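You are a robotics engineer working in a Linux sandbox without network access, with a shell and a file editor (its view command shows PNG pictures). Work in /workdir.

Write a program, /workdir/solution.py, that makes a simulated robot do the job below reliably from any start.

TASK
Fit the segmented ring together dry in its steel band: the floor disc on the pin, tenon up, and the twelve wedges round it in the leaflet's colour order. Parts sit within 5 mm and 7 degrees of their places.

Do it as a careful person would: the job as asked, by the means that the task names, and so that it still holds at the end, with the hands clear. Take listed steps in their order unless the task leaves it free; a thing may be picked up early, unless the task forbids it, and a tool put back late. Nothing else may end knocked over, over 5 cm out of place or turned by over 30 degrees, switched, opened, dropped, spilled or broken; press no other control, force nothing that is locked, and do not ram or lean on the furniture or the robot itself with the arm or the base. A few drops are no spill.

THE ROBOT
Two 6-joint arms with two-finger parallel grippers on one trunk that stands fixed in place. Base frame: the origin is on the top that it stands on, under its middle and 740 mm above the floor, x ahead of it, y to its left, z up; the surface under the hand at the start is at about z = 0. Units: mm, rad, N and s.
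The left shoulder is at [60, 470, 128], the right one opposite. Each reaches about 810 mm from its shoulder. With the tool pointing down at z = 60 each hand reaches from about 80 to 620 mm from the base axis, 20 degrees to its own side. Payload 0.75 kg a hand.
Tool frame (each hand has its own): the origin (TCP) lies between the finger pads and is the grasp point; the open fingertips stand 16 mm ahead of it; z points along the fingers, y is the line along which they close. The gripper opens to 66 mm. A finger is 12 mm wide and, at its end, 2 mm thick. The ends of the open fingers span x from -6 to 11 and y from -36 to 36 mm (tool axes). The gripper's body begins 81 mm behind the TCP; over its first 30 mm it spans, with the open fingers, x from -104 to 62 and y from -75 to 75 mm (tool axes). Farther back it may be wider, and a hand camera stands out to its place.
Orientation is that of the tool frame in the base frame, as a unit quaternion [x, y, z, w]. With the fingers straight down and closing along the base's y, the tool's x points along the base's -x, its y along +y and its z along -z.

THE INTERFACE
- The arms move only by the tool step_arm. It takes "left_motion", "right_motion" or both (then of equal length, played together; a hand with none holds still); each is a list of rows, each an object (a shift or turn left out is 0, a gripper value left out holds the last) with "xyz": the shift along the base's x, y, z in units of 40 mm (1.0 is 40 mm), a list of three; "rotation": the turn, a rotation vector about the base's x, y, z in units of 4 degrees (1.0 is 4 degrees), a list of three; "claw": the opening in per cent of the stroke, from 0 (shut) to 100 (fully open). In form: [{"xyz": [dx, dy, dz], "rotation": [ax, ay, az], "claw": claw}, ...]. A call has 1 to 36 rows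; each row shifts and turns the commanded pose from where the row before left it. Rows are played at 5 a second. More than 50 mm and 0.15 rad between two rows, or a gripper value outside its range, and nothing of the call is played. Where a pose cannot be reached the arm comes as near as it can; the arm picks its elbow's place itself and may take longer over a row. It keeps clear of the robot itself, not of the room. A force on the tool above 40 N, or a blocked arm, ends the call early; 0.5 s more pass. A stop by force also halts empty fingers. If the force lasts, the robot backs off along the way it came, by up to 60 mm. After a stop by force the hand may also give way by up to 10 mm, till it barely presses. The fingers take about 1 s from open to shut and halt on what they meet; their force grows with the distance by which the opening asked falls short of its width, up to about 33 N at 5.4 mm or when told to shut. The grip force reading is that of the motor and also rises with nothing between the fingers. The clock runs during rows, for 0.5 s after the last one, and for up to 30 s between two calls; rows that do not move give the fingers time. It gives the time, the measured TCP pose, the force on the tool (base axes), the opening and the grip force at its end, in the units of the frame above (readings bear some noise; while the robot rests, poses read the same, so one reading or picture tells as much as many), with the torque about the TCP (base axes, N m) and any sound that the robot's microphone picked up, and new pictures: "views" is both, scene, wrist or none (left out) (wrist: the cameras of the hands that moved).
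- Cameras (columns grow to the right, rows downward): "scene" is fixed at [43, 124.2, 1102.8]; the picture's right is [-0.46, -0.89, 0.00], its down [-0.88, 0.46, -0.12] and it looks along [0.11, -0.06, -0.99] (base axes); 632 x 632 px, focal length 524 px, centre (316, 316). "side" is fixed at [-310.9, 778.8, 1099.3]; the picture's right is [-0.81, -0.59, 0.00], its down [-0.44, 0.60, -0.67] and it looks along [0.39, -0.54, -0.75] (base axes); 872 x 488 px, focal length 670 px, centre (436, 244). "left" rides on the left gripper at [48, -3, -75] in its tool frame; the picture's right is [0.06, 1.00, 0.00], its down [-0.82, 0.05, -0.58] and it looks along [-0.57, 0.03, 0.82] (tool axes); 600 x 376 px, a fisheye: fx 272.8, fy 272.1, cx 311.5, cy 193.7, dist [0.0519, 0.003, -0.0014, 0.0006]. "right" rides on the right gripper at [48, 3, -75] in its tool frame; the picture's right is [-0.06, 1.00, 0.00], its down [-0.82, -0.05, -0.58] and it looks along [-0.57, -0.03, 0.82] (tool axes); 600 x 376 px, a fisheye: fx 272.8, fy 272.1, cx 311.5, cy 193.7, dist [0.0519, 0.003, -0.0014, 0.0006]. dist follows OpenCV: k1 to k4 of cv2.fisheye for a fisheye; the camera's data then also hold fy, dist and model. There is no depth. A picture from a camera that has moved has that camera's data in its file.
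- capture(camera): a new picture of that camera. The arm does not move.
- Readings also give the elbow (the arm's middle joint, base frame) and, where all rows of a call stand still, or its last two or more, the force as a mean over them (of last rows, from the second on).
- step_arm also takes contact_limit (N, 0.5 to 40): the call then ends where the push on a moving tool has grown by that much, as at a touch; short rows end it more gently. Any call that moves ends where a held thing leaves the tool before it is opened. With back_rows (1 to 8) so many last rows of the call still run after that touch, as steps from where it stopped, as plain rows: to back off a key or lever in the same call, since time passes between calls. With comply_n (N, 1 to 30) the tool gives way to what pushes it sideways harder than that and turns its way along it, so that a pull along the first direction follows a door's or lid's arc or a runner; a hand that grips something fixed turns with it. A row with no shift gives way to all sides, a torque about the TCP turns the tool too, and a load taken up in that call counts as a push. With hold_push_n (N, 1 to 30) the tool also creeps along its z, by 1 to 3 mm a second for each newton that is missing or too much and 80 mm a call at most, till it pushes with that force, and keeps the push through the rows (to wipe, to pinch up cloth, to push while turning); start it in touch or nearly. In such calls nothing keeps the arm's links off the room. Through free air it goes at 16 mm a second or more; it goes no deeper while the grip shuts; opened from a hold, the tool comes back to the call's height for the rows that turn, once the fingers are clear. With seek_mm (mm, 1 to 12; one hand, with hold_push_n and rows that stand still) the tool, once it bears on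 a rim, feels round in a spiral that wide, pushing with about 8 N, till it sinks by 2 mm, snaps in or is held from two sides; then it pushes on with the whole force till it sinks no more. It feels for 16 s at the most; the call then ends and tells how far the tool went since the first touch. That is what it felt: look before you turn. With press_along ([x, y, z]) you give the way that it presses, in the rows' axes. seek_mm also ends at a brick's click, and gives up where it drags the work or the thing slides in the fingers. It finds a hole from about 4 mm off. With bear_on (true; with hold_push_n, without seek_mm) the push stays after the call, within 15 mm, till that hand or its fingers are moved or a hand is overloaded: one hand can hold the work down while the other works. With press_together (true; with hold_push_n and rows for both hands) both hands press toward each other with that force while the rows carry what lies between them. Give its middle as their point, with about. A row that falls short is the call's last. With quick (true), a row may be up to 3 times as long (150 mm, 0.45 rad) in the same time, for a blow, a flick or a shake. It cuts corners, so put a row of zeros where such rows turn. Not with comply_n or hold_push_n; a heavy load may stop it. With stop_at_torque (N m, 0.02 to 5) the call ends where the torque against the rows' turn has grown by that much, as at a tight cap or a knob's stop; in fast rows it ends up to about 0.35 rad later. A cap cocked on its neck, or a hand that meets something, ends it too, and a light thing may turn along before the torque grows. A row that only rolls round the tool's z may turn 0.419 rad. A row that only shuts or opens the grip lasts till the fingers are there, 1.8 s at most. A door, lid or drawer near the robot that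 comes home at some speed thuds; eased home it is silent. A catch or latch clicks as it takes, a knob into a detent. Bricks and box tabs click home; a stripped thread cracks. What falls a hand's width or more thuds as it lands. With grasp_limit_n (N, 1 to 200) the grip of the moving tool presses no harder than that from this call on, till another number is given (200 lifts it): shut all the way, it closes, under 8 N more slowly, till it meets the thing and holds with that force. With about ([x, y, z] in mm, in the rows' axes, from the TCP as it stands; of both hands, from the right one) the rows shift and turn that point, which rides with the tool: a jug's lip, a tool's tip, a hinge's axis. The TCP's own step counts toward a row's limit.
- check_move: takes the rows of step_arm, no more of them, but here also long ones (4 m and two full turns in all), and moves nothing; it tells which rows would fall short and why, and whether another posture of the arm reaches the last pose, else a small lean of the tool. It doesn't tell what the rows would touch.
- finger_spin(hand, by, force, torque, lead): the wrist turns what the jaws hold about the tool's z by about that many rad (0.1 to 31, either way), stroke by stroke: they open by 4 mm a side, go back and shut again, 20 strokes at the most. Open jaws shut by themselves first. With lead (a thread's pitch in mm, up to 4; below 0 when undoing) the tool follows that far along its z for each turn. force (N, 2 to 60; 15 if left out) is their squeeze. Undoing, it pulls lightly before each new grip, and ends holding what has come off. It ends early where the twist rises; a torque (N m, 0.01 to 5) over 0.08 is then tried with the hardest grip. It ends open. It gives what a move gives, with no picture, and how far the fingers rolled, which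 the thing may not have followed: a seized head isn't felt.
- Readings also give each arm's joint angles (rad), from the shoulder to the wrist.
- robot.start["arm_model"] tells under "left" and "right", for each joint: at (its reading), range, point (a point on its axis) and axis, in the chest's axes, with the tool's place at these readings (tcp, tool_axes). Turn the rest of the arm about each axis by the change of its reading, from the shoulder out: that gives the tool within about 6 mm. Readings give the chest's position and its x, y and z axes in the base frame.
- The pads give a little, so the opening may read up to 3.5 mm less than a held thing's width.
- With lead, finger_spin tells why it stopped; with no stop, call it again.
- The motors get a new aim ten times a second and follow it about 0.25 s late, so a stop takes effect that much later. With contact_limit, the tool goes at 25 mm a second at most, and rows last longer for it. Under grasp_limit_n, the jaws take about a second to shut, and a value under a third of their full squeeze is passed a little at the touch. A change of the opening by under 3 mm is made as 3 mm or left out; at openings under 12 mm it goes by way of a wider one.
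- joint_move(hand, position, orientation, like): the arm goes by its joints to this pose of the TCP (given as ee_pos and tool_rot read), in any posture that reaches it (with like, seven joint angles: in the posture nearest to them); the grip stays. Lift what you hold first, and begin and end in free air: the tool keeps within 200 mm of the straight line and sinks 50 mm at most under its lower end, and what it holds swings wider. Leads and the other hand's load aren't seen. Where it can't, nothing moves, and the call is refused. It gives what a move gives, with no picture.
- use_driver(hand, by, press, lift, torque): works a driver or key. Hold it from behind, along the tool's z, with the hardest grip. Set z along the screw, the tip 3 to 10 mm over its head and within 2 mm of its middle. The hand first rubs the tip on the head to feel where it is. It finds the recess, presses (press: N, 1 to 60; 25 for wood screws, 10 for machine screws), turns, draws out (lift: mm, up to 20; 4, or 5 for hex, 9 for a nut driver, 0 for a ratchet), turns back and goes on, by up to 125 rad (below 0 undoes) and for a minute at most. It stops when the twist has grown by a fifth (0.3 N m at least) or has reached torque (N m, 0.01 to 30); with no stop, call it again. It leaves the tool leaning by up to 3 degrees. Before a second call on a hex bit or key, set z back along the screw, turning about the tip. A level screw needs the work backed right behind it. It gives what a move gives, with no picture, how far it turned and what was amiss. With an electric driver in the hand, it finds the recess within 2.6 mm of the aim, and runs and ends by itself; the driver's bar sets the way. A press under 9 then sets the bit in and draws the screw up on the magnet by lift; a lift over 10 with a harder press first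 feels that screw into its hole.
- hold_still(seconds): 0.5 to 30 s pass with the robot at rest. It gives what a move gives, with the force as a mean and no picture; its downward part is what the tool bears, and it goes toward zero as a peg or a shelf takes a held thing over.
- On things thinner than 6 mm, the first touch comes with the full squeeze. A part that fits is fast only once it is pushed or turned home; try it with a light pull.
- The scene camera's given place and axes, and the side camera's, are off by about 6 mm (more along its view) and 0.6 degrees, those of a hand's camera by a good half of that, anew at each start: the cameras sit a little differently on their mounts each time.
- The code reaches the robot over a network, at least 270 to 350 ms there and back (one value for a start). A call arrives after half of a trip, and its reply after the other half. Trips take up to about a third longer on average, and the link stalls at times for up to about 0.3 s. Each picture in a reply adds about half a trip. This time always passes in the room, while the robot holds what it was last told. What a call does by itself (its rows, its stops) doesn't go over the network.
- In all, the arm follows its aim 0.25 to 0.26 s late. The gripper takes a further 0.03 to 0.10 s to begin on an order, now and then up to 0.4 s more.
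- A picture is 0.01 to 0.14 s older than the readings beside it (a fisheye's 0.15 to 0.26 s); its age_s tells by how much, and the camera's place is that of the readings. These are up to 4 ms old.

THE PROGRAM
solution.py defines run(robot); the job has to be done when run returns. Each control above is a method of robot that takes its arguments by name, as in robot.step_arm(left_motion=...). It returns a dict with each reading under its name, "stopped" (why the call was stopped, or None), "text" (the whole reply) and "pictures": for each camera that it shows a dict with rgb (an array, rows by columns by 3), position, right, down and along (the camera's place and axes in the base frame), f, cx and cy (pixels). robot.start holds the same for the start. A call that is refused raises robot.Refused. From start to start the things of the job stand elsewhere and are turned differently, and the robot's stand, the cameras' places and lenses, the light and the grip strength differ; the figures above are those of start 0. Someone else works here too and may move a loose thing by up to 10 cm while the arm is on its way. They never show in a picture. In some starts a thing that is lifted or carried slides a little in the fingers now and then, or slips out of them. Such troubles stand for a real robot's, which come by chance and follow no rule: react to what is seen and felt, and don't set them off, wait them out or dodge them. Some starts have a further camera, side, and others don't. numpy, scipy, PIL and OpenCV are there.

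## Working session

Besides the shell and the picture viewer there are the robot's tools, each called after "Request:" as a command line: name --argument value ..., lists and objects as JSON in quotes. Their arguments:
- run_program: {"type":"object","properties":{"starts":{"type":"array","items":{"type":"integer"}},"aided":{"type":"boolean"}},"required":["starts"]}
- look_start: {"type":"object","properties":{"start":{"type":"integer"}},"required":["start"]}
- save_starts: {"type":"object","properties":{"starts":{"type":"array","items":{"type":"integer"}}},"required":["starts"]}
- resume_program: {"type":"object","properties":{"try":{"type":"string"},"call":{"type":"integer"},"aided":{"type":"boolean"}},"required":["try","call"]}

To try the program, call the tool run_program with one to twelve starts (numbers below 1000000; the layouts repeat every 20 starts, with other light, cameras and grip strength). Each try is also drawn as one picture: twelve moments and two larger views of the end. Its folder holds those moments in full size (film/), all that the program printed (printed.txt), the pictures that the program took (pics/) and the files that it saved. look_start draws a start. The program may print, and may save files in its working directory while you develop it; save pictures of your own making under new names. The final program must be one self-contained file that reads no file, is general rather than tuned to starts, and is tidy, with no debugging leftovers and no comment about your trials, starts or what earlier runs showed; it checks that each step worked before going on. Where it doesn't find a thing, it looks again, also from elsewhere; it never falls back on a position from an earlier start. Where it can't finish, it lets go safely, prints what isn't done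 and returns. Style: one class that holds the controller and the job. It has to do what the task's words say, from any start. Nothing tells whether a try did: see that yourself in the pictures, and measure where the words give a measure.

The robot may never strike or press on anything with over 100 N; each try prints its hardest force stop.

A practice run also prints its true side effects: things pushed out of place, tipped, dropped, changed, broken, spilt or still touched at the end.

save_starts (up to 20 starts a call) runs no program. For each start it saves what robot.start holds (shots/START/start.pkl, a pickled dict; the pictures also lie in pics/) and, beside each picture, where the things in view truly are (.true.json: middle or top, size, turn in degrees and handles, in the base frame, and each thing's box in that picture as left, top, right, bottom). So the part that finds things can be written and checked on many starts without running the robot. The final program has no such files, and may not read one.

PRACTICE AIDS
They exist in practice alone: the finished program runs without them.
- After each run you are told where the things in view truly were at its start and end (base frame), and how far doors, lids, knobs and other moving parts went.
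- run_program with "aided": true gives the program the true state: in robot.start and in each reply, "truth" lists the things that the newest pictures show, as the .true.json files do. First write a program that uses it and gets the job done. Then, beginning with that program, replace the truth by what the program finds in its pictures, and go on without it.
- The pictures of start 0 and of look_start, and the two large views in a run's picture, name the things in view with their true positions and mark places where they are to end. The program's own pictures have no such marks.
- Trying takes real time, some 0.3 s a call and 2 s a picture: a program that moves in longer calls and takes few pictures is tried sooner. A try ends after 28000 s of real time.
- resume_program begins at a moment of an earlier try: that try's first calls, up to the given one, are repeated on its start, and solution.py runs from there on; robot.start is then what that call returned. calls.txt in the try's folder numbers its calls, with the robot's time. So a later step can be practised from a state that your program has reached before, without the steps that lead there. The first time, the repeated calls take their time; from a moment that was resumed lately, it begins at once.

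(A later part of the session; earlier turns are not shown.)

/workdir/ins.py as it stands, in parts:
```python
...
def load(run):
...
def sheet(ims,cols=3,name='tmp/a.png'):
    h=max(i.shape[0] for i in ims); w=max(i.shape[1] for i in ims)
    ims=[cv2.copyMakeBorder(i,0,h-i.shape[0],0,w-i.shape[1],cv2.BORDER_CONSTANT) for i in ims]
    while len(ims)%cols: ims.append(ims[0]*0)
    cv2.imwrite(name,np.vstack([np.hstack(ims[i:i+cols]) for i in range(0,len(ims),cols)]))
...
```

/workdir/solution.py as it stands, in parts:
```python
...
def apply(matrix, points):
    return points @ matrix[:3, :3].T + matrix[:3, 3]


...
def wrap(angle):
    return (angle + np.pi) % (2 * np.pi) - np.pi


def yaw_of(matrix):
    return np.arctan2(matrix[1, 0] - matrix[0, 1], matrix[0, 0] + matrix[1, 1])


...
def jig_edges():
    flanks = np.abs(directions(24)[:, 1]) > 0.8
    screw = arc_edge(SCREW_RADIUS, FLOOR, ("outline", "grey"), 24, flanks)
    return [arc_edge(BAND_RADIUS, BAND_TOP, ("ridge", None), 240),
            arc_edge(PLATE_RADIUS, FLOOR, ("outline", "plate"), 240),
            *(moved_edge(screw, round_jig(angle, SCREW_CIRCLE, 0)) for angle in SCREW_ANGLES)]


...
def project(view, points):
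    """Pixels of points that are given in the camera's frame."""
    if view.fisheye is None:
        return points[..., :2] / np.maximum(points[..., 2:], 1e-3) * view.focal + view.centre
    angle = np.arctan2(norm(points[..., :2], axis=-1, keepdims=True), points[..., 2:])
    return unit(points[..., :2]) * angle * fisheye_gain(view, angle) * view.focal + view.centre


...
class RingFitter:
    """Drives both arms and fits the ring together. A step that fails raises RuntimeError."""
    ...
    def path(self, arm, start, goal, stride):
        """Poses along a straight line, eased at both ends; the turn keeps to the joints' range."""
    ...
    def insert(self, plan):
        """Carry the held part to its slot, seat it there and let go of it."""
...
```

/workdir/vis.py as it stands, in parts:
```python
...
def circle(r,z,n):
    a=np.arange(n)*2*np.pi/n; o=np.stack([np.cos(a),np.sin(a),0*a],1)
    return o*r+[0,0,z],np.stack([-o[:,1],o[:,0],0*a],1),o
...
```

```bash
cd /workdir && cat > tmp/y1.py <<'EOF'
import sys,pickle,json,glob,re; sys.path.insert(0,'.')
from ins import *
import solution as S
for run in sorted(glob.glob('runs/0[12]*')):
    L=pickle.load(open(run+'/log.pkl','rb'))
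    if len(L)<3 or not L[2]: continue
    s=L[2][min(L[2])]
    print(run, np.degrees(S.yaw_of(s[3])).round(1), s[3][:2,3].round(), end=' | ')
    print([ round(float(np.degrees(S.wrap(S.yaw_of(v[2])-S.yaw_of(v[3])))),1) for v in L[2].values() if v[2] is not None][:14])
EOF
python3 tmp/y1.py; ls runs/020_start51 shots/100; cat shots/100/pics/*scene.true.json | head -c 2500
```

```text
runs/012_start11 0.0 [310. -37.] | runs/020_start51:
calls.txt
debug.txt
film
film.png
log.pkl
pics
printed.txt
solution.py

shots/100:
pics
start.pkl
{"time_s": 0.0, "things": [{"name": "walnut floor disc", "centre": [416.0, 352.0, 12.0], "size": [132.0, 132.0, 24.0], "yaw": -89.0, "tilt": 0, "foot_top_z": [0.0, 24.0], "box": [108, 232, 144, 287]}, {"name": "maple wedge", "centre": [389.0, -200.0, 12.0], "size": [52.0, 30.0, 24.0], "yaw": -177.0, "tilt": 0, "foot_top_z": [0.0, 24.0], "box": [369, 158, 391, 176]}, {"name": "padauk wedge", "centre": [127.0, -208.0, 12.0], "size": [52.0, 30.0, 24.0], "yaw": 32.0, "tilt": 0, "foot_top_z": [0.0, 24.0], "box": [422, 259, 450, 283]}, {"name": "walnut wedge", "centre": [213.0, -225.0, 12.0], "size": [52.0, 30.0, 24.0], "yaw": -1.0, "tilt": 0, "foot_top_z": [0.0, 24.0], "box": [414, 219, 437, 246]}, {"name": "maple wedge", "centre": [486.0, -274.0, 12.0], "size": [52.0, 30.0, 24.0], "yaw": -16.0, "tilt": 0, "foot_top_z": [0.0, 24.0], "box": [380, 99, 398, 118]}, {"name": "padauk wedge", "centre": [314.0, -109.0, 12.0], "size": [52.0, 30.0, 24.0], "yaw": -25.0, "tilt": 0, "foot_top_z": [0.0, 24.0], "box": [348, 199, 363, 226]}, {"name": "walnut wedge", "centre": [238.0, -335.0, 12.0], "size": [52.0, 30.0, 24.0], "yaw": -12.0, "tilt": 0, "foot_top_z": [0.0, 24.0], "box": [455, 187, 477, 213]}, {"name": "maple wedge", "centre": [431.0, -54.0, 12.0],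 "size": [52.0, 30.0, 24.0], "yaw": -178.0, "tilt": 0, "foot_top_z": [0.0, 24.0], "box": [305, 161, 320, 188]}, {"name": "maple wedge", "centre": [298.0, -212.0, 12.0], "size": [52.0, 30.0, 24.0], "yaw": -112.0, "tilt": 0, "foot_top_z": [0.0, 24.0], "box": [389, 189, 415, 208]}, {"name": "walnut wedge", "centre": [122.0, 307.0, 12.0], "size": [52.0, 30.0, 24.0], "yaw": 111.0, "tilt": 0, "foot_top_z": [0.0, 24.0], "box": [202, 368, 229, 394]}, {"name": "maple wedge", "centre": [67.0, 109.0, 12.0], "size": [52.0, 30.0, 24.0], "yaw": 141.0, "tilt": 0, "foot_top_z": [0.0, 24.0], "box": [304, 351, 323, 376]}, {"name": "maple wedge", "centre": [135.0, -30.0, 12.0], "size": [52.0, 30.0, 24.0], "yaw": -99.0, "tilt": 0, "foot_top_z": [0.0, 24.0], "box": [346, 292, 371, 313]}, {"name": "padauk wedge", "centre": [403.0, 183.0, 12.0], "size": [52.0, 30.0, 24.0], "yaw": 57.0, "tilt": 0, "foot_top_z": [0.0, 24.0]}, {"name": "leaflet", "centre": [582.0, 22.0, 133.0], "size": [420.0, 193.0, 265.0], "yaw": -93.0, "tilt": 0, "foot_top_z": [0.0, 265.0], "box": [101, 0, 347, 199]}]}Traceback (most recent call last):
  File "/workdir/tmp/y1.py", line 9, in <module>
    print([ round(float(np.degrees(S.wrap(S.yaw_of(v[2])-S.yaw_of(v[3])))),1) for v in L[2].values() if v[2] is not None][:14])
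                                          ~~~~~~~~^^^^^^
  File "/workdir/solution.py", line 115, in yaw_of
    return np.arctan2(matrix[1, 0] - matrix[0, 1], matrix[0, 0] + matrix[1, 1])
                      ~~~~~~^^^^^^
IndexError: too many indices for array: array is 1-dimensional, but 2 were indexed
```

```bash
cd /workdir && cat > tmp/y1.py <<'EOF'
import sys,pickle,json,glob,re; sys.path.insert(0,'.')
from ins import *
import solution as S
for run in sorted(glob.glob('runs/01[489]*')+glob.glob('runs/02*')):
    L=pickle.load(open(run+'/log.pkl','rb'))
    if len(L)<3 or not L[2]: continue
    s=L[2][min(L[2])]
    print(run, np.degrees(S.yaw_of(s[3])).round(1), s[3][:2,3].round(), end=' | ')
    print([ round(float(np.degrees(S.wrap(S.yaw_of(v[2])-S.yaw_of(v[3])))),1) for v in L[2].values() if v[2] is not None and np.ndim(v[2])==2][:14])
EOF
python3 tmp/y1.py; head -60 runs/020_start51/debug.txt
```

```text
runs/014_start14 1.0 [259.  23.] | []
runs/014_start15 0.5 [349. -32.] | []
runs/014_start16 -0.0 [265.  19.] | []
runs/014_start17 0.5 [367.   7.] | []
runs/014_start18 0.5 [318.  84.] | []
runs/014_start19 -0.5 [352.  71.] | []
runs/014_start8 0.1 [310.  75.] | []
runs/014_start9 0.5 [360. -40.] | []
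runs/018_start103 0.0 [314.  77.] | [-0.0, 0.0, 0.0, -0.0, -0.1, -0.1, -0.0, -0.0, 0.1, 0.1, -0.1, -0.1, -0.0]
runs/018_start109 0.0 [343. -28.] | [0.0, -0.0, 0.0, 0.0, 0.1, -0.0, -0.1, -0.1, 0.0, -0.0, -0.0, -0.1, -0.1]
runs/018_start114 0.0 [259.  31.] | [-0.1, -0.0, 0.0, 0.0, -0.0, -0.0, -0.1, 0.0, -0.1, -0.0, 0.0, 0.1, -0.1]
runs/018_start121 -0.5 [ 357. -178.] | [0.0, 0.0, -0.0, 0.0, 0.1, 0.0, -0.1, -0.1, -0.0, -0.1, -0.1, 0.1, -0.0, -0.1]
runs/018_start122 0.5 [349.  21.] | [0.0, -0.0, -0.0, -0.0, -0.0, -0.0, -0.0, 0.0, -0.0, 0.1, -0.1, -0.1, 0.0]
runs/018_start127 0.5 [365. -21.] | [-0.0, -0.0, -0.0, -0.0, 0.0, 0.2, 0.1, -0.1, 0.1, 0.0, 0.1, -0.0, -0.1, -0.1]
runs/018_start138 -0.5 [312.  69.] | [0.1, -0.0, 0.1, -0.1, -0.1, -0.1, -0.0, -0.1, 0.1, -0.0, -0.1, -0.1, -0.2]
runs/018_start140 -120.0 [320.  70.] | [-0.0, 0.0, 0.1, -0.0, -0.0, -0.1, -0.0, -0.0, -0.0, 0.0, -0.0, 0.0, 0.1]
runs/018_start141 1.0 [ 354. -179.] | [0.0, 0.0, -0.0, -0.0, 0.0, 0.0, -0.0, 0.0, -0.1, 0.1, 0.0, 0.0, 0.0, 0.0]
runs/018_start146 0.5 [309.  54.] | [0.1, 0.1, 0.0, -0.0, -0.1, 0.1, 0.1, -0.1, -0.1, 0.0, 0.1, -0.1, -0.1, 0.1]
runs/018_start149 120.5 [356. -48.] | [0.0, 0.0, -0.0, -0.1, -0.1, 0.1, -0.0, -0.0, -0.1, -0.0, -0.0, -0.0, 0.1, 0.1]
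runs/018_start17 0.5 [367.   6.] | [0.0, 0.0, -0.0, -0.0, -0.1, -0.1, -0.1, -0.0, -0.0, -0.0, -0.0, -0.1, 0.1]
runs/019_start1 0.0 [ 339. -182.] | [-0.0, -0.0, 0.0, -0.0, -0.0, -0.0, -0.0, -0.1, -0.0, -0.0, 0.0, 0.1, -0.0, -0.0]
runs/019_start149 120.5 [356. -48.] | [-0.0, -0.0, -0.0, -0.0, -0.1, -0.1, 0.1, -0.1, -0.1, -0.1, -0.0, -0.1, 0.1, 0.1]
runs/019_start24 0.0 [358.  84.] | [-0.0, -0.1, 0.1, 0.1, 0.0, 0.0, 0.0, 0.1, 0.0, 0.0, 0.1, 0.1, -0.1, -0.2]
runs/019_start25 0.0 [303.  19.] | [-0.0, -0.0, -0.0, 0.0, -0.0, 0.0, 0.0, 0.0, 0.0, -0.0, 0.0, 0.0, -0.0, -0.1]
runs/019_start28 -0.5 [294.  77.] | [0.0, 0.1, -0.0, -0.1, -0.1, -0.0, 0.1, 0.1, -0.1, 0.1, -0.1, 0.1, 0.0, 0.0]
runs/019_start29 -0.5 [342. -39.] | [-0.0, -0.0, 0.0, 0.0, 0.0, -0.0, -0.1, 0.0, 0.0, -0.0, 0.1, 0.0, 0.0]
runs/019_start30 0.0 [308. -28.] | [-0.0, -0.1, -0.1, -0.0, -0.1, 0.0, 0.0, 0.0, -0.0, 0.1, -0.1, 0.0, -0.0]
runs/019_start33 120.5 [316. -35.] | [-0.1, -0.1, -0.1, 0.0, -0.0, 0.0, -0.0, -0.0, -0.1, 0.1, -0.0, 0.0, -0.0, -0.0]
runs/019_start35 0.0 [361. -28.] | [0.1, -0.0, 0.0, -0.0, 0.0, 0.0, 0.0, -0.0, 0.0, -0.0, 0.0, -0.1, -0.1, -0.1]
runs/019_start39 0.0 [362.  64.] | [0.0, 0.0, 0.0, 0.0, 0.0, 0.0, 0.0, 0.1, -0.0, -0.0, -0.0, -0.0, -0.1, 0.0]
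runs/019_start41 0.5 [ 343. -182.] | [-0.0, -0.0, 0.0, 0.0, -0.0, -0.1, -0.0, -0.1, -0.0, -0.0, -0.1, -0.2, -0.2, -0.1]
runs/019_start49 119.5 [367. -20.] | [-0.0, -0.0, -0.1, 0.0, 0.0, 0.0, 0.0, -0.0, 0.0, 0.0, -0.1, 0.0, 0.0]
runs/020_start40 0.0 [315.  73.] | [-0.0, -0.0, -0.0, -0.0, -0.0, 0.0, 0.0, -0.0, 0.0, 0.0, -0.1, -0.0, 0.0, 0.0]
runs/020_start42 0.0 [351.  23.] | [0.0, 0.0, 0.0, 0.0, 0.0, -0.0, -0.0, -0.0, 0.0, -0.1, -0.1, -0.0, -0.0, -0.0]
runs/020_start43 0.0 [312.  59.] | [0.0, 0.0, 0.0, 0.0, 0.0, -0.0, -0.0, -0.0, -0.0, -0.0, -0.0, -0.0, -0.0, -0.0]
runs/020_start44 0.0 [361.  56.] | [0.0, -0.1, 0.1, 0.0, 0.0, 0.0, 0.0, -0.0, -0.0, -0.0, -0.0, 0.1, -0.0, -0.2]
runs/020_start46 0.5 [309.  52.] | [-0.0, 0.0, 0.0, 0.0, -0.1, -0.1, -0.1, 0.1, 0.1, 0.0, 0.0, 0.0, 0.0, 0.0]
runs/020_start47 0.0 [354. -22.] | [0.0, 0.0, 0.0, 0.0, 0.0, 0.0, 0.0, 0.0, 0.0, -0.1, 0.1, 0.0, -0.0, 0.1]
runs/020_start51 -0.5 [300. -33.] | [-0.0, -0.0, -0.0, -0.1, 0.0, 0.0, 0.0, 0.0, 0.0, 0.0, 0.1, -0.0, 0.1, 0.1]
runs/020_start56 0.0 [263.  23.] | [-0.0, -0.0, -0.0, -0.0, -0.0, -0.1, -0.1, -0.1, -0.1, -0.1, -0.1, -0.1, 0.1, 0.0]
6 fingers 69 0.96 [-0.8  0.7  1.6]
7 fingers 70 0.97 [-0.8  0.6  1.6]
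9  jig 246 0.85 [ 0.7 -2.4 -1.  -2.2 -0.5 -0.6]
10  jig 238 0.95 [-0.7 -0.2 -0.2 -0.3  0.1 -0. ]
11  jig 250 0.93 [-2.2  3.1  0.3  1.2  0.1  0.1]
12  jig 224 0.88 [ 1.1  0.6  0.1 -0.1 -0.5  0.1]
13  jig 241 0.94 [-0.5  0.   0.3  0.2  0.1  0.1]
14  jig 209 0.83 [-0.6 -0.1 -0.   0.1  0.1  0.1]
15  jig 197 0.78 [-0.  -0.6  0.1 -0.2  0.1 -0.1]
15 errors 7 [  4.1 -16.   -0.2] [ 0.2  0.3  0.4  2.  -0.2 -0.3  1.  -0.9  2.3] [-1.1  0.2  1.5]
18 fingers 71 0.99 [-2.   2.6 -2.6]
19 fingers 69 0.96 [-2.1  2.5 -2.7]
21  jig 323 0.97 [-2.4  5.6  2.4 -1.5  1.6  3.6]
22  jig 233 0.93 [ 0.4  0.3 -0.4  0.  -0.1  0. ]
23  jig 235 0.93 [ 0.5 -0.2  0.5 -0.2 -0.2 -0.1]
25  jig 230 0.91 [-0.6 -0.3  0.2 -0.2  0.2  0.1]
27  jig 263 0.94 [ 0.3 -0.1  0.2 -0.  -0.2 -0.1]
28  jig 250 0.99 [-0.3  0.5  0.3  0.1 -0.1  0. ]
29  jig 243 0.9 [ 0.2 -0.4  0.2 -0.  -0.  -0.1]
29 errors 7 [-2.4 -1.5 -0.7] [ 0.1 -0.3 -0.2  0.9  0.4 -0.1 -1.6  0.7 -2.8] [-2.2  2.1 -2.8]
32 survey [('d', 348.0, 311.0, 0.92), ('p', 331.0, 142.0, 0.79), ('p', 457.0, -334.0, 0.79), ('w', 140.0, 161.0, 0.77), ('w', 196.0, -358.0, 0.76), ('p', 112.0, -167.0, 0.75), ('m', 179.0, 301.0, 0.74), ('w', 286.0, -233.0, 0.73), ('m', 439.0, -199.0, 0.7), ('m', 255.0, -423.0, 0.69), ('m', 142.0, -261.0, 0.69), ('m', 146.0, -105.0, 0.65), ('m', 235.0, -157.0, 0.65)]
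32 PLAN disc disc left 1 0 () [347.8 313.9  29. ] [299.8 -30.4  46.8]
34  locate disc 0.76 96 0.99 [347.9 310.2  11.8]
34 seen disc [347.9 310.2  11.8] 1.3 0 60.0 0.11479765008149481
35  near 24 92 1.0 [ 0.5 -1.6  0.1  0.4  0.2  0.2]
36  near 0 85 0.99 [-0.4 -0.6  0.4  0.2 -0.   0.3]
39 gripped 43.0
39  held 77 0.98 [-0.1 -0.3  1.4 -0.2 -0.2 -0. ]
41  held 77 0.97 [-0.  0.  0.  0.  0. -0.]
41  jig 138 0.9 [-0.2  0.2  0.   0.   0.  -0. ]
42  held 76 0.96 [ 0.  0.  0.  0. -0. -0.]
42  jig 208 0.91 [-0.3  0.3 -0.  -0.   0.1 -0. ]
42 miss 54.0 [ 0.4  0.4 -0.1  0.2  0.1 -0.1] [1.0, -1.4, 2.4]
43  held 77 0.97 [-0.  -0.  -0.  -0.1 -0.  -0. ]
43  jig 203 0.92 [-0.3  0.4  0.   0.1  0.1  0. ]
43 miss 42.0 [ 0.7 -0.2  0.1  0.2  0.1 -0.1] [0.5, -1.7, 1.2]
44  held 76 0.97 [-0.   0.   0.1  0.3  0.1  0. ]
44  jig 163 0.75 [-0.2  0.2  0.2  0.1  0.   0. ]
44 miss 30.0 [ 0.   0.1  0.2  0.1 -0.2  0. ] [-0.6, 2.4, 5.8]
46  jig 235 0.92 [-0.1  0.3  0.1  0.1  0.  -0. ]
46 SEAT disc 84 0.99 [ 0.1  0.1 -0.   0.1  0.  -0. ]
46   review disc 84 0.99 [ 0.1  0.1 -0.   0.1  0.  -0. ]
46 PLAN 0 0 right 1 -8 () [ 439.6 -198.7   29.2] [381.7 -32.7  47. ]
50  locate maple 0.82 87 0.99 [ 446.6 -191.4   11.5]
50 seen maple [ 446.6 -191.4   11.5] 10.9 3 45.8 0.4975172469151478
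51  near 24 88 1.0 [-1.9  0.2 -0.9 -0.1 -0.4  0.6]
52  near 0 88 1.0 [ 0.6 -0.8  0.7  0.1  0.4 -0.1]
55 gripped 29.0
55  held 65 0.9 [ 0.   0.1  0.6  0.1 -0.1  0.1]
57  held 64 0.87 [ 0.  -0.1  0.1 -0.4  0.1 -0.1]
57  jig 137 0.68 [-0.3 -1.2  0.3  0.   0.1  0.1]
57   review disc 63 0.85 [-0.   0.1 -0.1  0.1  0.   0. ]
58  held 67 0.83 [-0.   0.  -0.1 -0.  -0.1  0. ]
58  jig 136 0.7 [ 0.1 -0.5  0.2  0.   0.1  0. ]
58 miss 61.0 [ 0.3 -0.6  0.3 -0.  -0.  -0.1] [0.9, 1.3, 2.9]
59  held 70 0.9 [-0.1  0.  -0.1  0.   0.   0.2]
59  jig 138 0.83 [-0.  -0.6  0.1  0.  -0.   0.1]
59 miss 43.0 [ 0.1  0.2 -0.1  0.   0.   0.1] [0.3, 0.6, 2.0]
60  held 66 0.94 [-0.   0.1  0.   0.1  0.  -0. ]
60  jig 119 0.8 [-0.2 -0.2  0.1  0.2  0.2  0.1]
```

```bash
cd /workdir && cat runs/020_start51/printed.txt | head -40; ls runs/020_start51/film; grep -n "SEAT\|INSPECT\|TROUBLE" runs/020_start51/debug.txt | cut -c1-200; echo; grep -n "SEAT\|INSPECT\|TROUBLE" runs/020_start43/debug.txt | cut -c1-200
```

```text
Setback: the padauk part is not in the fingers
Not done. All parts are in the ring, but it has not passed its check.
placed 13 drops 2 cpu 592
00_0s.png
01_48s.png
02_103s.png
03_158s.png
04_248s.png
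05_386s.png
06_604s.png
07_793s.png
08_951s.png
09_1122s.png
10_1357s.png
11_1607s.png
41:46 SEAT disc 84 0.99 [ 0.1  0.1 -0.   0.1  0.  -0. ]
63:62 SEAT 0 53 0.98 [-0.1  1.   0.1  0.  -0.   1.1]
87:78 SEAT 1 50 0.94 [-0.6  0.6 -0.1  0.  -0.   1.1]
113:92 SEAT 2 58 1.0 [-0.9  0.2  0.1 -0.  -0.   0.6]
125:102 TROUBLE the left arm stopped: test drop
152:120 SEAT 3 44 0.98 [-0.3  2.1 -0.  -0.   0.   0.4]
185:138 SEAT 4 55 0.98 [-0.3 -0.1  0.1  0.  -0.   0.4]
217:153 SEAT 5 40 0.77 [-0.8  0.6 -0.   0.  -0.   0.1]
251:167 SEAT 6 54 0.95 [-1.  -0.2  0.2 -0.   0.  -0. ]
267:177 TROUBLE the right arm stopped: test drop
300:196 SEAT 7 52 0.96 [-0.4 -0.5 -0.1 -0.   0.  -0.3]
338:210 SEAT 8 49 0.96 [-1.2 -0.4  0.2 -0.  -0.  -0.3]
378:224 SEAT 9 53 0.96 [-0.9 -1.3  0.1  0.  -0.  -0.5]
424:240 SEAT 10 54 0.96 [-1.4 -0.3  0.2  0.  -0.  -0.4]
468:254 SEAT 11 54 0.93 [ 0.7 -0.3  0.2  0.  -0.  -0.1]
524:259 INSPECT [-0.2  0.8  1.2  0.7  0.1 -0.5 -0.9 -1.2 -0.6 -1.4 -1.6 -0.   1.3] 0 1.0
533:268 SEAT 0 54 0.95 [-0.7  0.7  0.1 -0.   0.   0.6]
786:390 TROUBLE the padauk part is not in the fingers
827:406 SEAT 3 37 0.97 [-0.7 -2.3 -0.  -0.   0.  -1.1]

29:44 TROUBLE the left arm stopped: test drop
38:55 TROUBLE the left arm stopped: test drop
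59:69 SEAT disc 92 0.99 [ 0.1 -0.1 -0.   0.   0.  89.5]
81:84 SEAT 0 54 1.0 [ 0.3  0.7  0.1  0.  -0.   1.2]
91:94 TROUBLE the left arm stopped: test drop
172:150 SEAT 1 49 0.92 [-0.7  1.8 -0.1  0.   0.   1. ]
198:164 SEAT 2 58 1.0 [-0.1  0.8  0.1 -0.  -0.   1.1]
226:178 SEAT 3 58 1.0 [-0.6  0.7 -0.1  0.  -0.   0.6]
239:188 TROUBLE the left arm stopped: test drop
265:204 SEAT 4 57 0.98 [-0.6  1.   0.1 -0.  -0.   0.4]
300:221 SEAT 5 49 0.93 [-0.1  0.   0.1 -0.1 -0.   0.6]
334:236 SEAT 6 48 1.0 [-1.   0.1 -0.  -0.  -0.   0.1]
373:251 SEAT 7 53 0.98 [-0.2  0.4 -0.1 -0.  -0.   0.1]
417:270 SEAT 8 58 1.0 [ 0.3  0.  -0.  -0.  -0.  -0.1]
458:284 SEAT 9 50 0.88 [-0.1 -0.4  0.1 -0.  -0.   0.2]
500:298 SEAT 10 55 0.96 [ 0.7 -0.2 -0.   0.   0.  -0.5]
544:315 SEAT 11 46 0.93 [ 0.  -0.8 -0.1  0.   0.  -1. ]
600:320 INSPECT [ 0.1 -1.6  1.8  1.4  2.5  0.5  0.4 -4.3  0.7 -1.  -3.2 -1.1 -0.8] 11 1.0
619:331 SEAT 11 55 0.95 [-1.2  0.5  0.  -0.  -0.  -0.3]
706:349 SEAT 11 57 1.0 [ 0.4 -3.   0.  -0.   0.  -2.3]
762:354 INSPECT [ 0.  -0.2 -1.  -1.5  3.4 -2.4 -2.7 -3.1 -3.1 -1.6 -3.4 -4.3 -2.9] 10 0.8573924343610815
801:376 SEAT 10 53 0.96 [ 0.1 -3.2  0.  -0.   0.  -2.5]
857:381 INSPECT [ 0.2 -0.  -0.8 -1.5  3.9 -2.3 -2.6 -3.  -2.9 -3.7 -2.5 -3.2 -2.7] 3 0.7884787350545085
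866:390 SEAT 3 54 0.93 [ 0.6 -0.9 -0.1 -0.  -0.  -1. ]
922:395 INSPECT [ 0.4  0.  -0.8 -1.4 -1.9 -2.3 -2.7 -3.2 -2.8 -3.6 -2.5 -3.1 -2.6] 8 0.7376636055252257
971:421 SEAT 8 51 0.96 [ 0.1 -2.5  0.1 -0.  -0.  -1.4]
1027:426 INSPECT [ 0.4  0.1 -0.8 -1.5 -1.9 -2.6 -2.8 -3.4 -1.6 -2.4 -2.1 -3.1 -2.6] 6 0.6777604802397962
1039:435 SEAT 6 58 1.0 [-0.1  0.2  0.1 -0.  -0.  -0.2]
1095:440 INSPECT [ 0.2 -0.  -0.7 -1.3 -1.9 -2.2 -2.7  0.  -0.2 -1.2 -1.3 -3.1 -2.5] 10 0.6189072589017077
```

View /workdir/runs/020_start43/film.png

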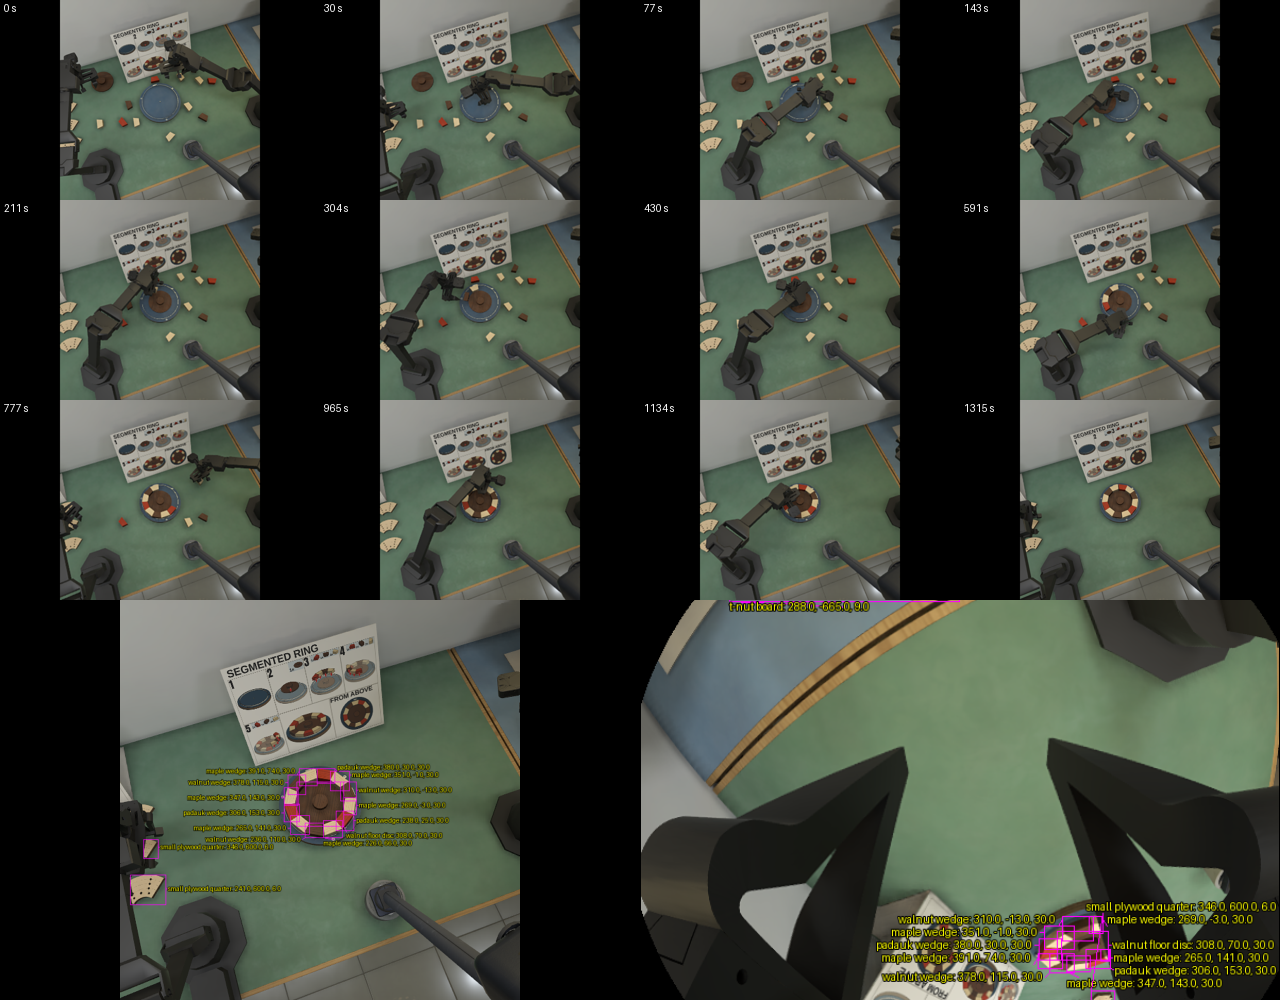

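```bash
cd /workdir && cat > replay.py <<'EOF'
"""Replay a logged run through the code that made it (or another), with hooks."""
import sys, importlib.util, cv2, numpy as np, copy
from ins import load
class End(BaseException): pass
class Fake:
    class Refused(Exception): pass
    def __init__(self, run, stop=10**9):
        self.start, self.log = load(run); self.n = 0; self.stop = stop
    def __getattr__(self, name):
        def call(**kw):
            if self.n >= min(self.stop, len(self.log)): raise End
            what, _, r = self.log[self.n]; self.n += 1
            if what != name: print('DIVERGED at', self.n, what, name); raise End
            r = dict(r)
            if r.get('pictures'):
                r['pictures'] = {c: {**p, 'rgb': cv2.imread(p['file'])[:, :, ::-1].copy()} for c, p in r['pictures'].items()}
            return r
        return call
def module(path):
    spec = importlib.util.spec_from_file_location('sol', path); m = importlib.util.module_from_spec(spec); spec.loader.exec_module(m); return m
def play(S, fake):
    import os; here = os.getcwd(); os.makedirs('/tmp/rp', exist_ok=True)
    import builtins
    try: S.run(fake)
    except End: pass
EOF
cat > tmp/r1.py <<'EOF'
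import sys; sys.path.insert(0,'.')
from replay import *
from ins import sheet
from numpy.linalg import inv
run=sys.argv[1]; want=list(map(int,sys.argv[2:]))
S=module(run+'/solution.py'); F=Fake(run,max(want)+1)
sj=S.RingFitter.sight_jig; ims={}
def hook(self,arm,*a,**k):
    sj(self,arm,*a,**k)
    if F.n in want:
        v=arm.view; im=cv2.resize(np.clip(v.rgb,0,255).astype(np.uint8)[:,:,::-1],None,fx=1.5,fy=1.5,interpolation=cv2.INTER_CUBIC)
        for e in S.jig_edges():
            p=S.project(v,S.apply(inv(v.pose)@arm.jig,e.points))
            for q in p[::(1 if len(p)<100 else 4)]: cv2.circle(im,tuple(np.round((q+.5)*1.5-.5).astype(int).tolist()),1,(0,255,255) if len(p)<100 else (255,0,255),-1)
        cv2.putText(im,str(F.n),(5,20),0,.6,(0,255,255),2); ims[F.n]=im
S.RingFitter.sight_jig=hook
play(S,F); sheet(list(ims.values()),2)
EOF
time python3 tmp/r1.py runs/020_start51 9 11 21 25 46 62
```

```text
real	0m7.446s
user	0m7.356s
sys	0m0.140s
```

View /workdir/tmp/a.png

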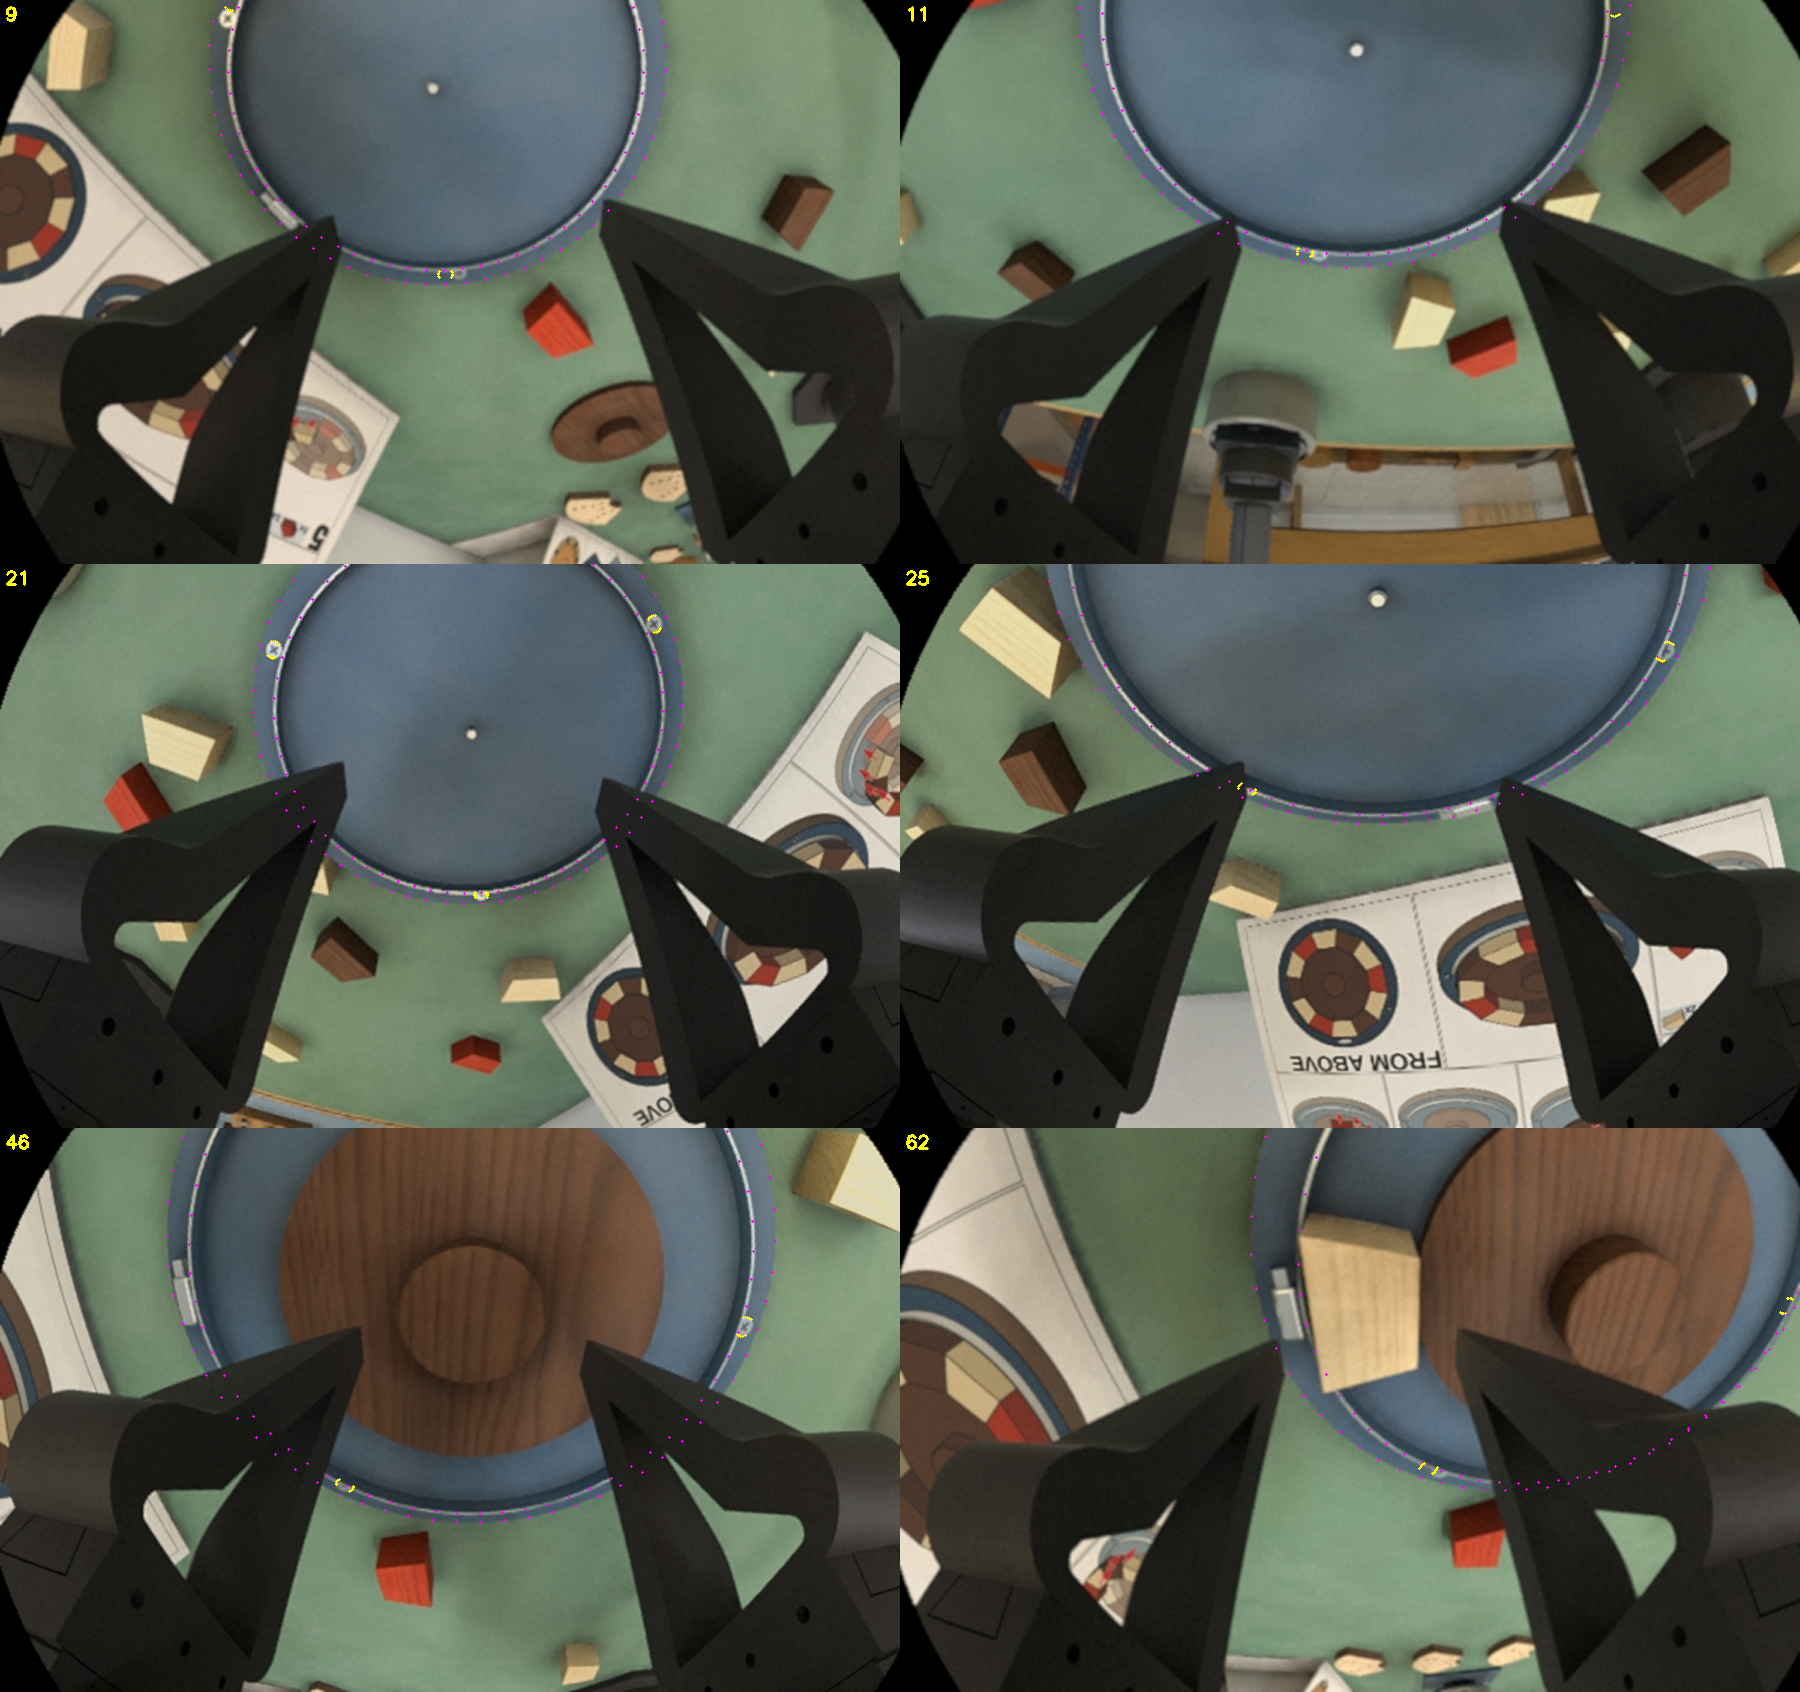

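```bash
cd /workdir && nproc && cat > tmp/r2.py <<'EOF'
import sys,glob,pickle; sys.path.insert(0,'.')
from replay import *
from multiprocessing import Pool
def one(run):
    S=module(run+'/solution.py'); F=Fake(run,60); out=[]
    lj=S.RingFitter.learn_from_jig
    def hook(self,arm,first):
        ok=lj(self,arm,first)
        if ok:
            v=arm.view; out.append((F.n,arm.hand,dict(rgb=v.rgb.astype(np.float16),free=v.free.astype(np.uint8),pose=v.pose,focal=v.focal,centre=v.centre,fisheye=v.fisheye),arm.jig))
        return ok
    S.RingFitter.learn_from_jig=hook
    def stop(self,slot): raise End
    S.RingFitter.fill=stop
    play(S,F); return run,out
if __name__=='__main__':
    cv2.setNumThreads(1)
    with Pool(4) as p: res=dict(p.map(one,sorted(glob.glob('runs/01[89]*')+glob.glob('runs/020*'))))
    pickle.dump(res,open('/tmp/calviews.pkl','wb')); print({k:len(v) for k,v in res.items()})
EOF
time python3 tmp/r2.py
```

```text
2
{'runs/018_start103': 14, 'runs/018_start109': 14, 'runs/018_start114': 14, 'runs/018_start121': 12, 'runs/018_start122': 14, 'runs/018_start127': 14, 'runs/018_start138': 14, 'runs/018_start140': 14, 'runs/018_start141': 12, 'runs/018_start146': 14, 'runs/018_start149': 14, 'runs/018_start17': 14, 'runs/019_start1': 12, 'runs/019_start149': 14, 'runs/019_start24': 14, 'runs/019_start25': 14, 'runs/019_start28': 14, 'runs/019_start29': 14, 'runs/019_start30': 14, 'runs/019_start33': 14, 'runs/019_start35': 14, 'runs/019_start39': 14, 'runs/019_start41': 12, 'runs/019_start49': 14, 'runs/020_start40': 14, 'runs/020_start42': 14, 'runs/020_start43': 14, 'runs/020_start44': 14, 'runs/020_start46': 14, 'runs/020_start47': 14, 'runs/020_start51': 14, 'runs/020_start56': 14}
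real	0m39.961s
user	1m13.159s
sys	0m4.436s
```

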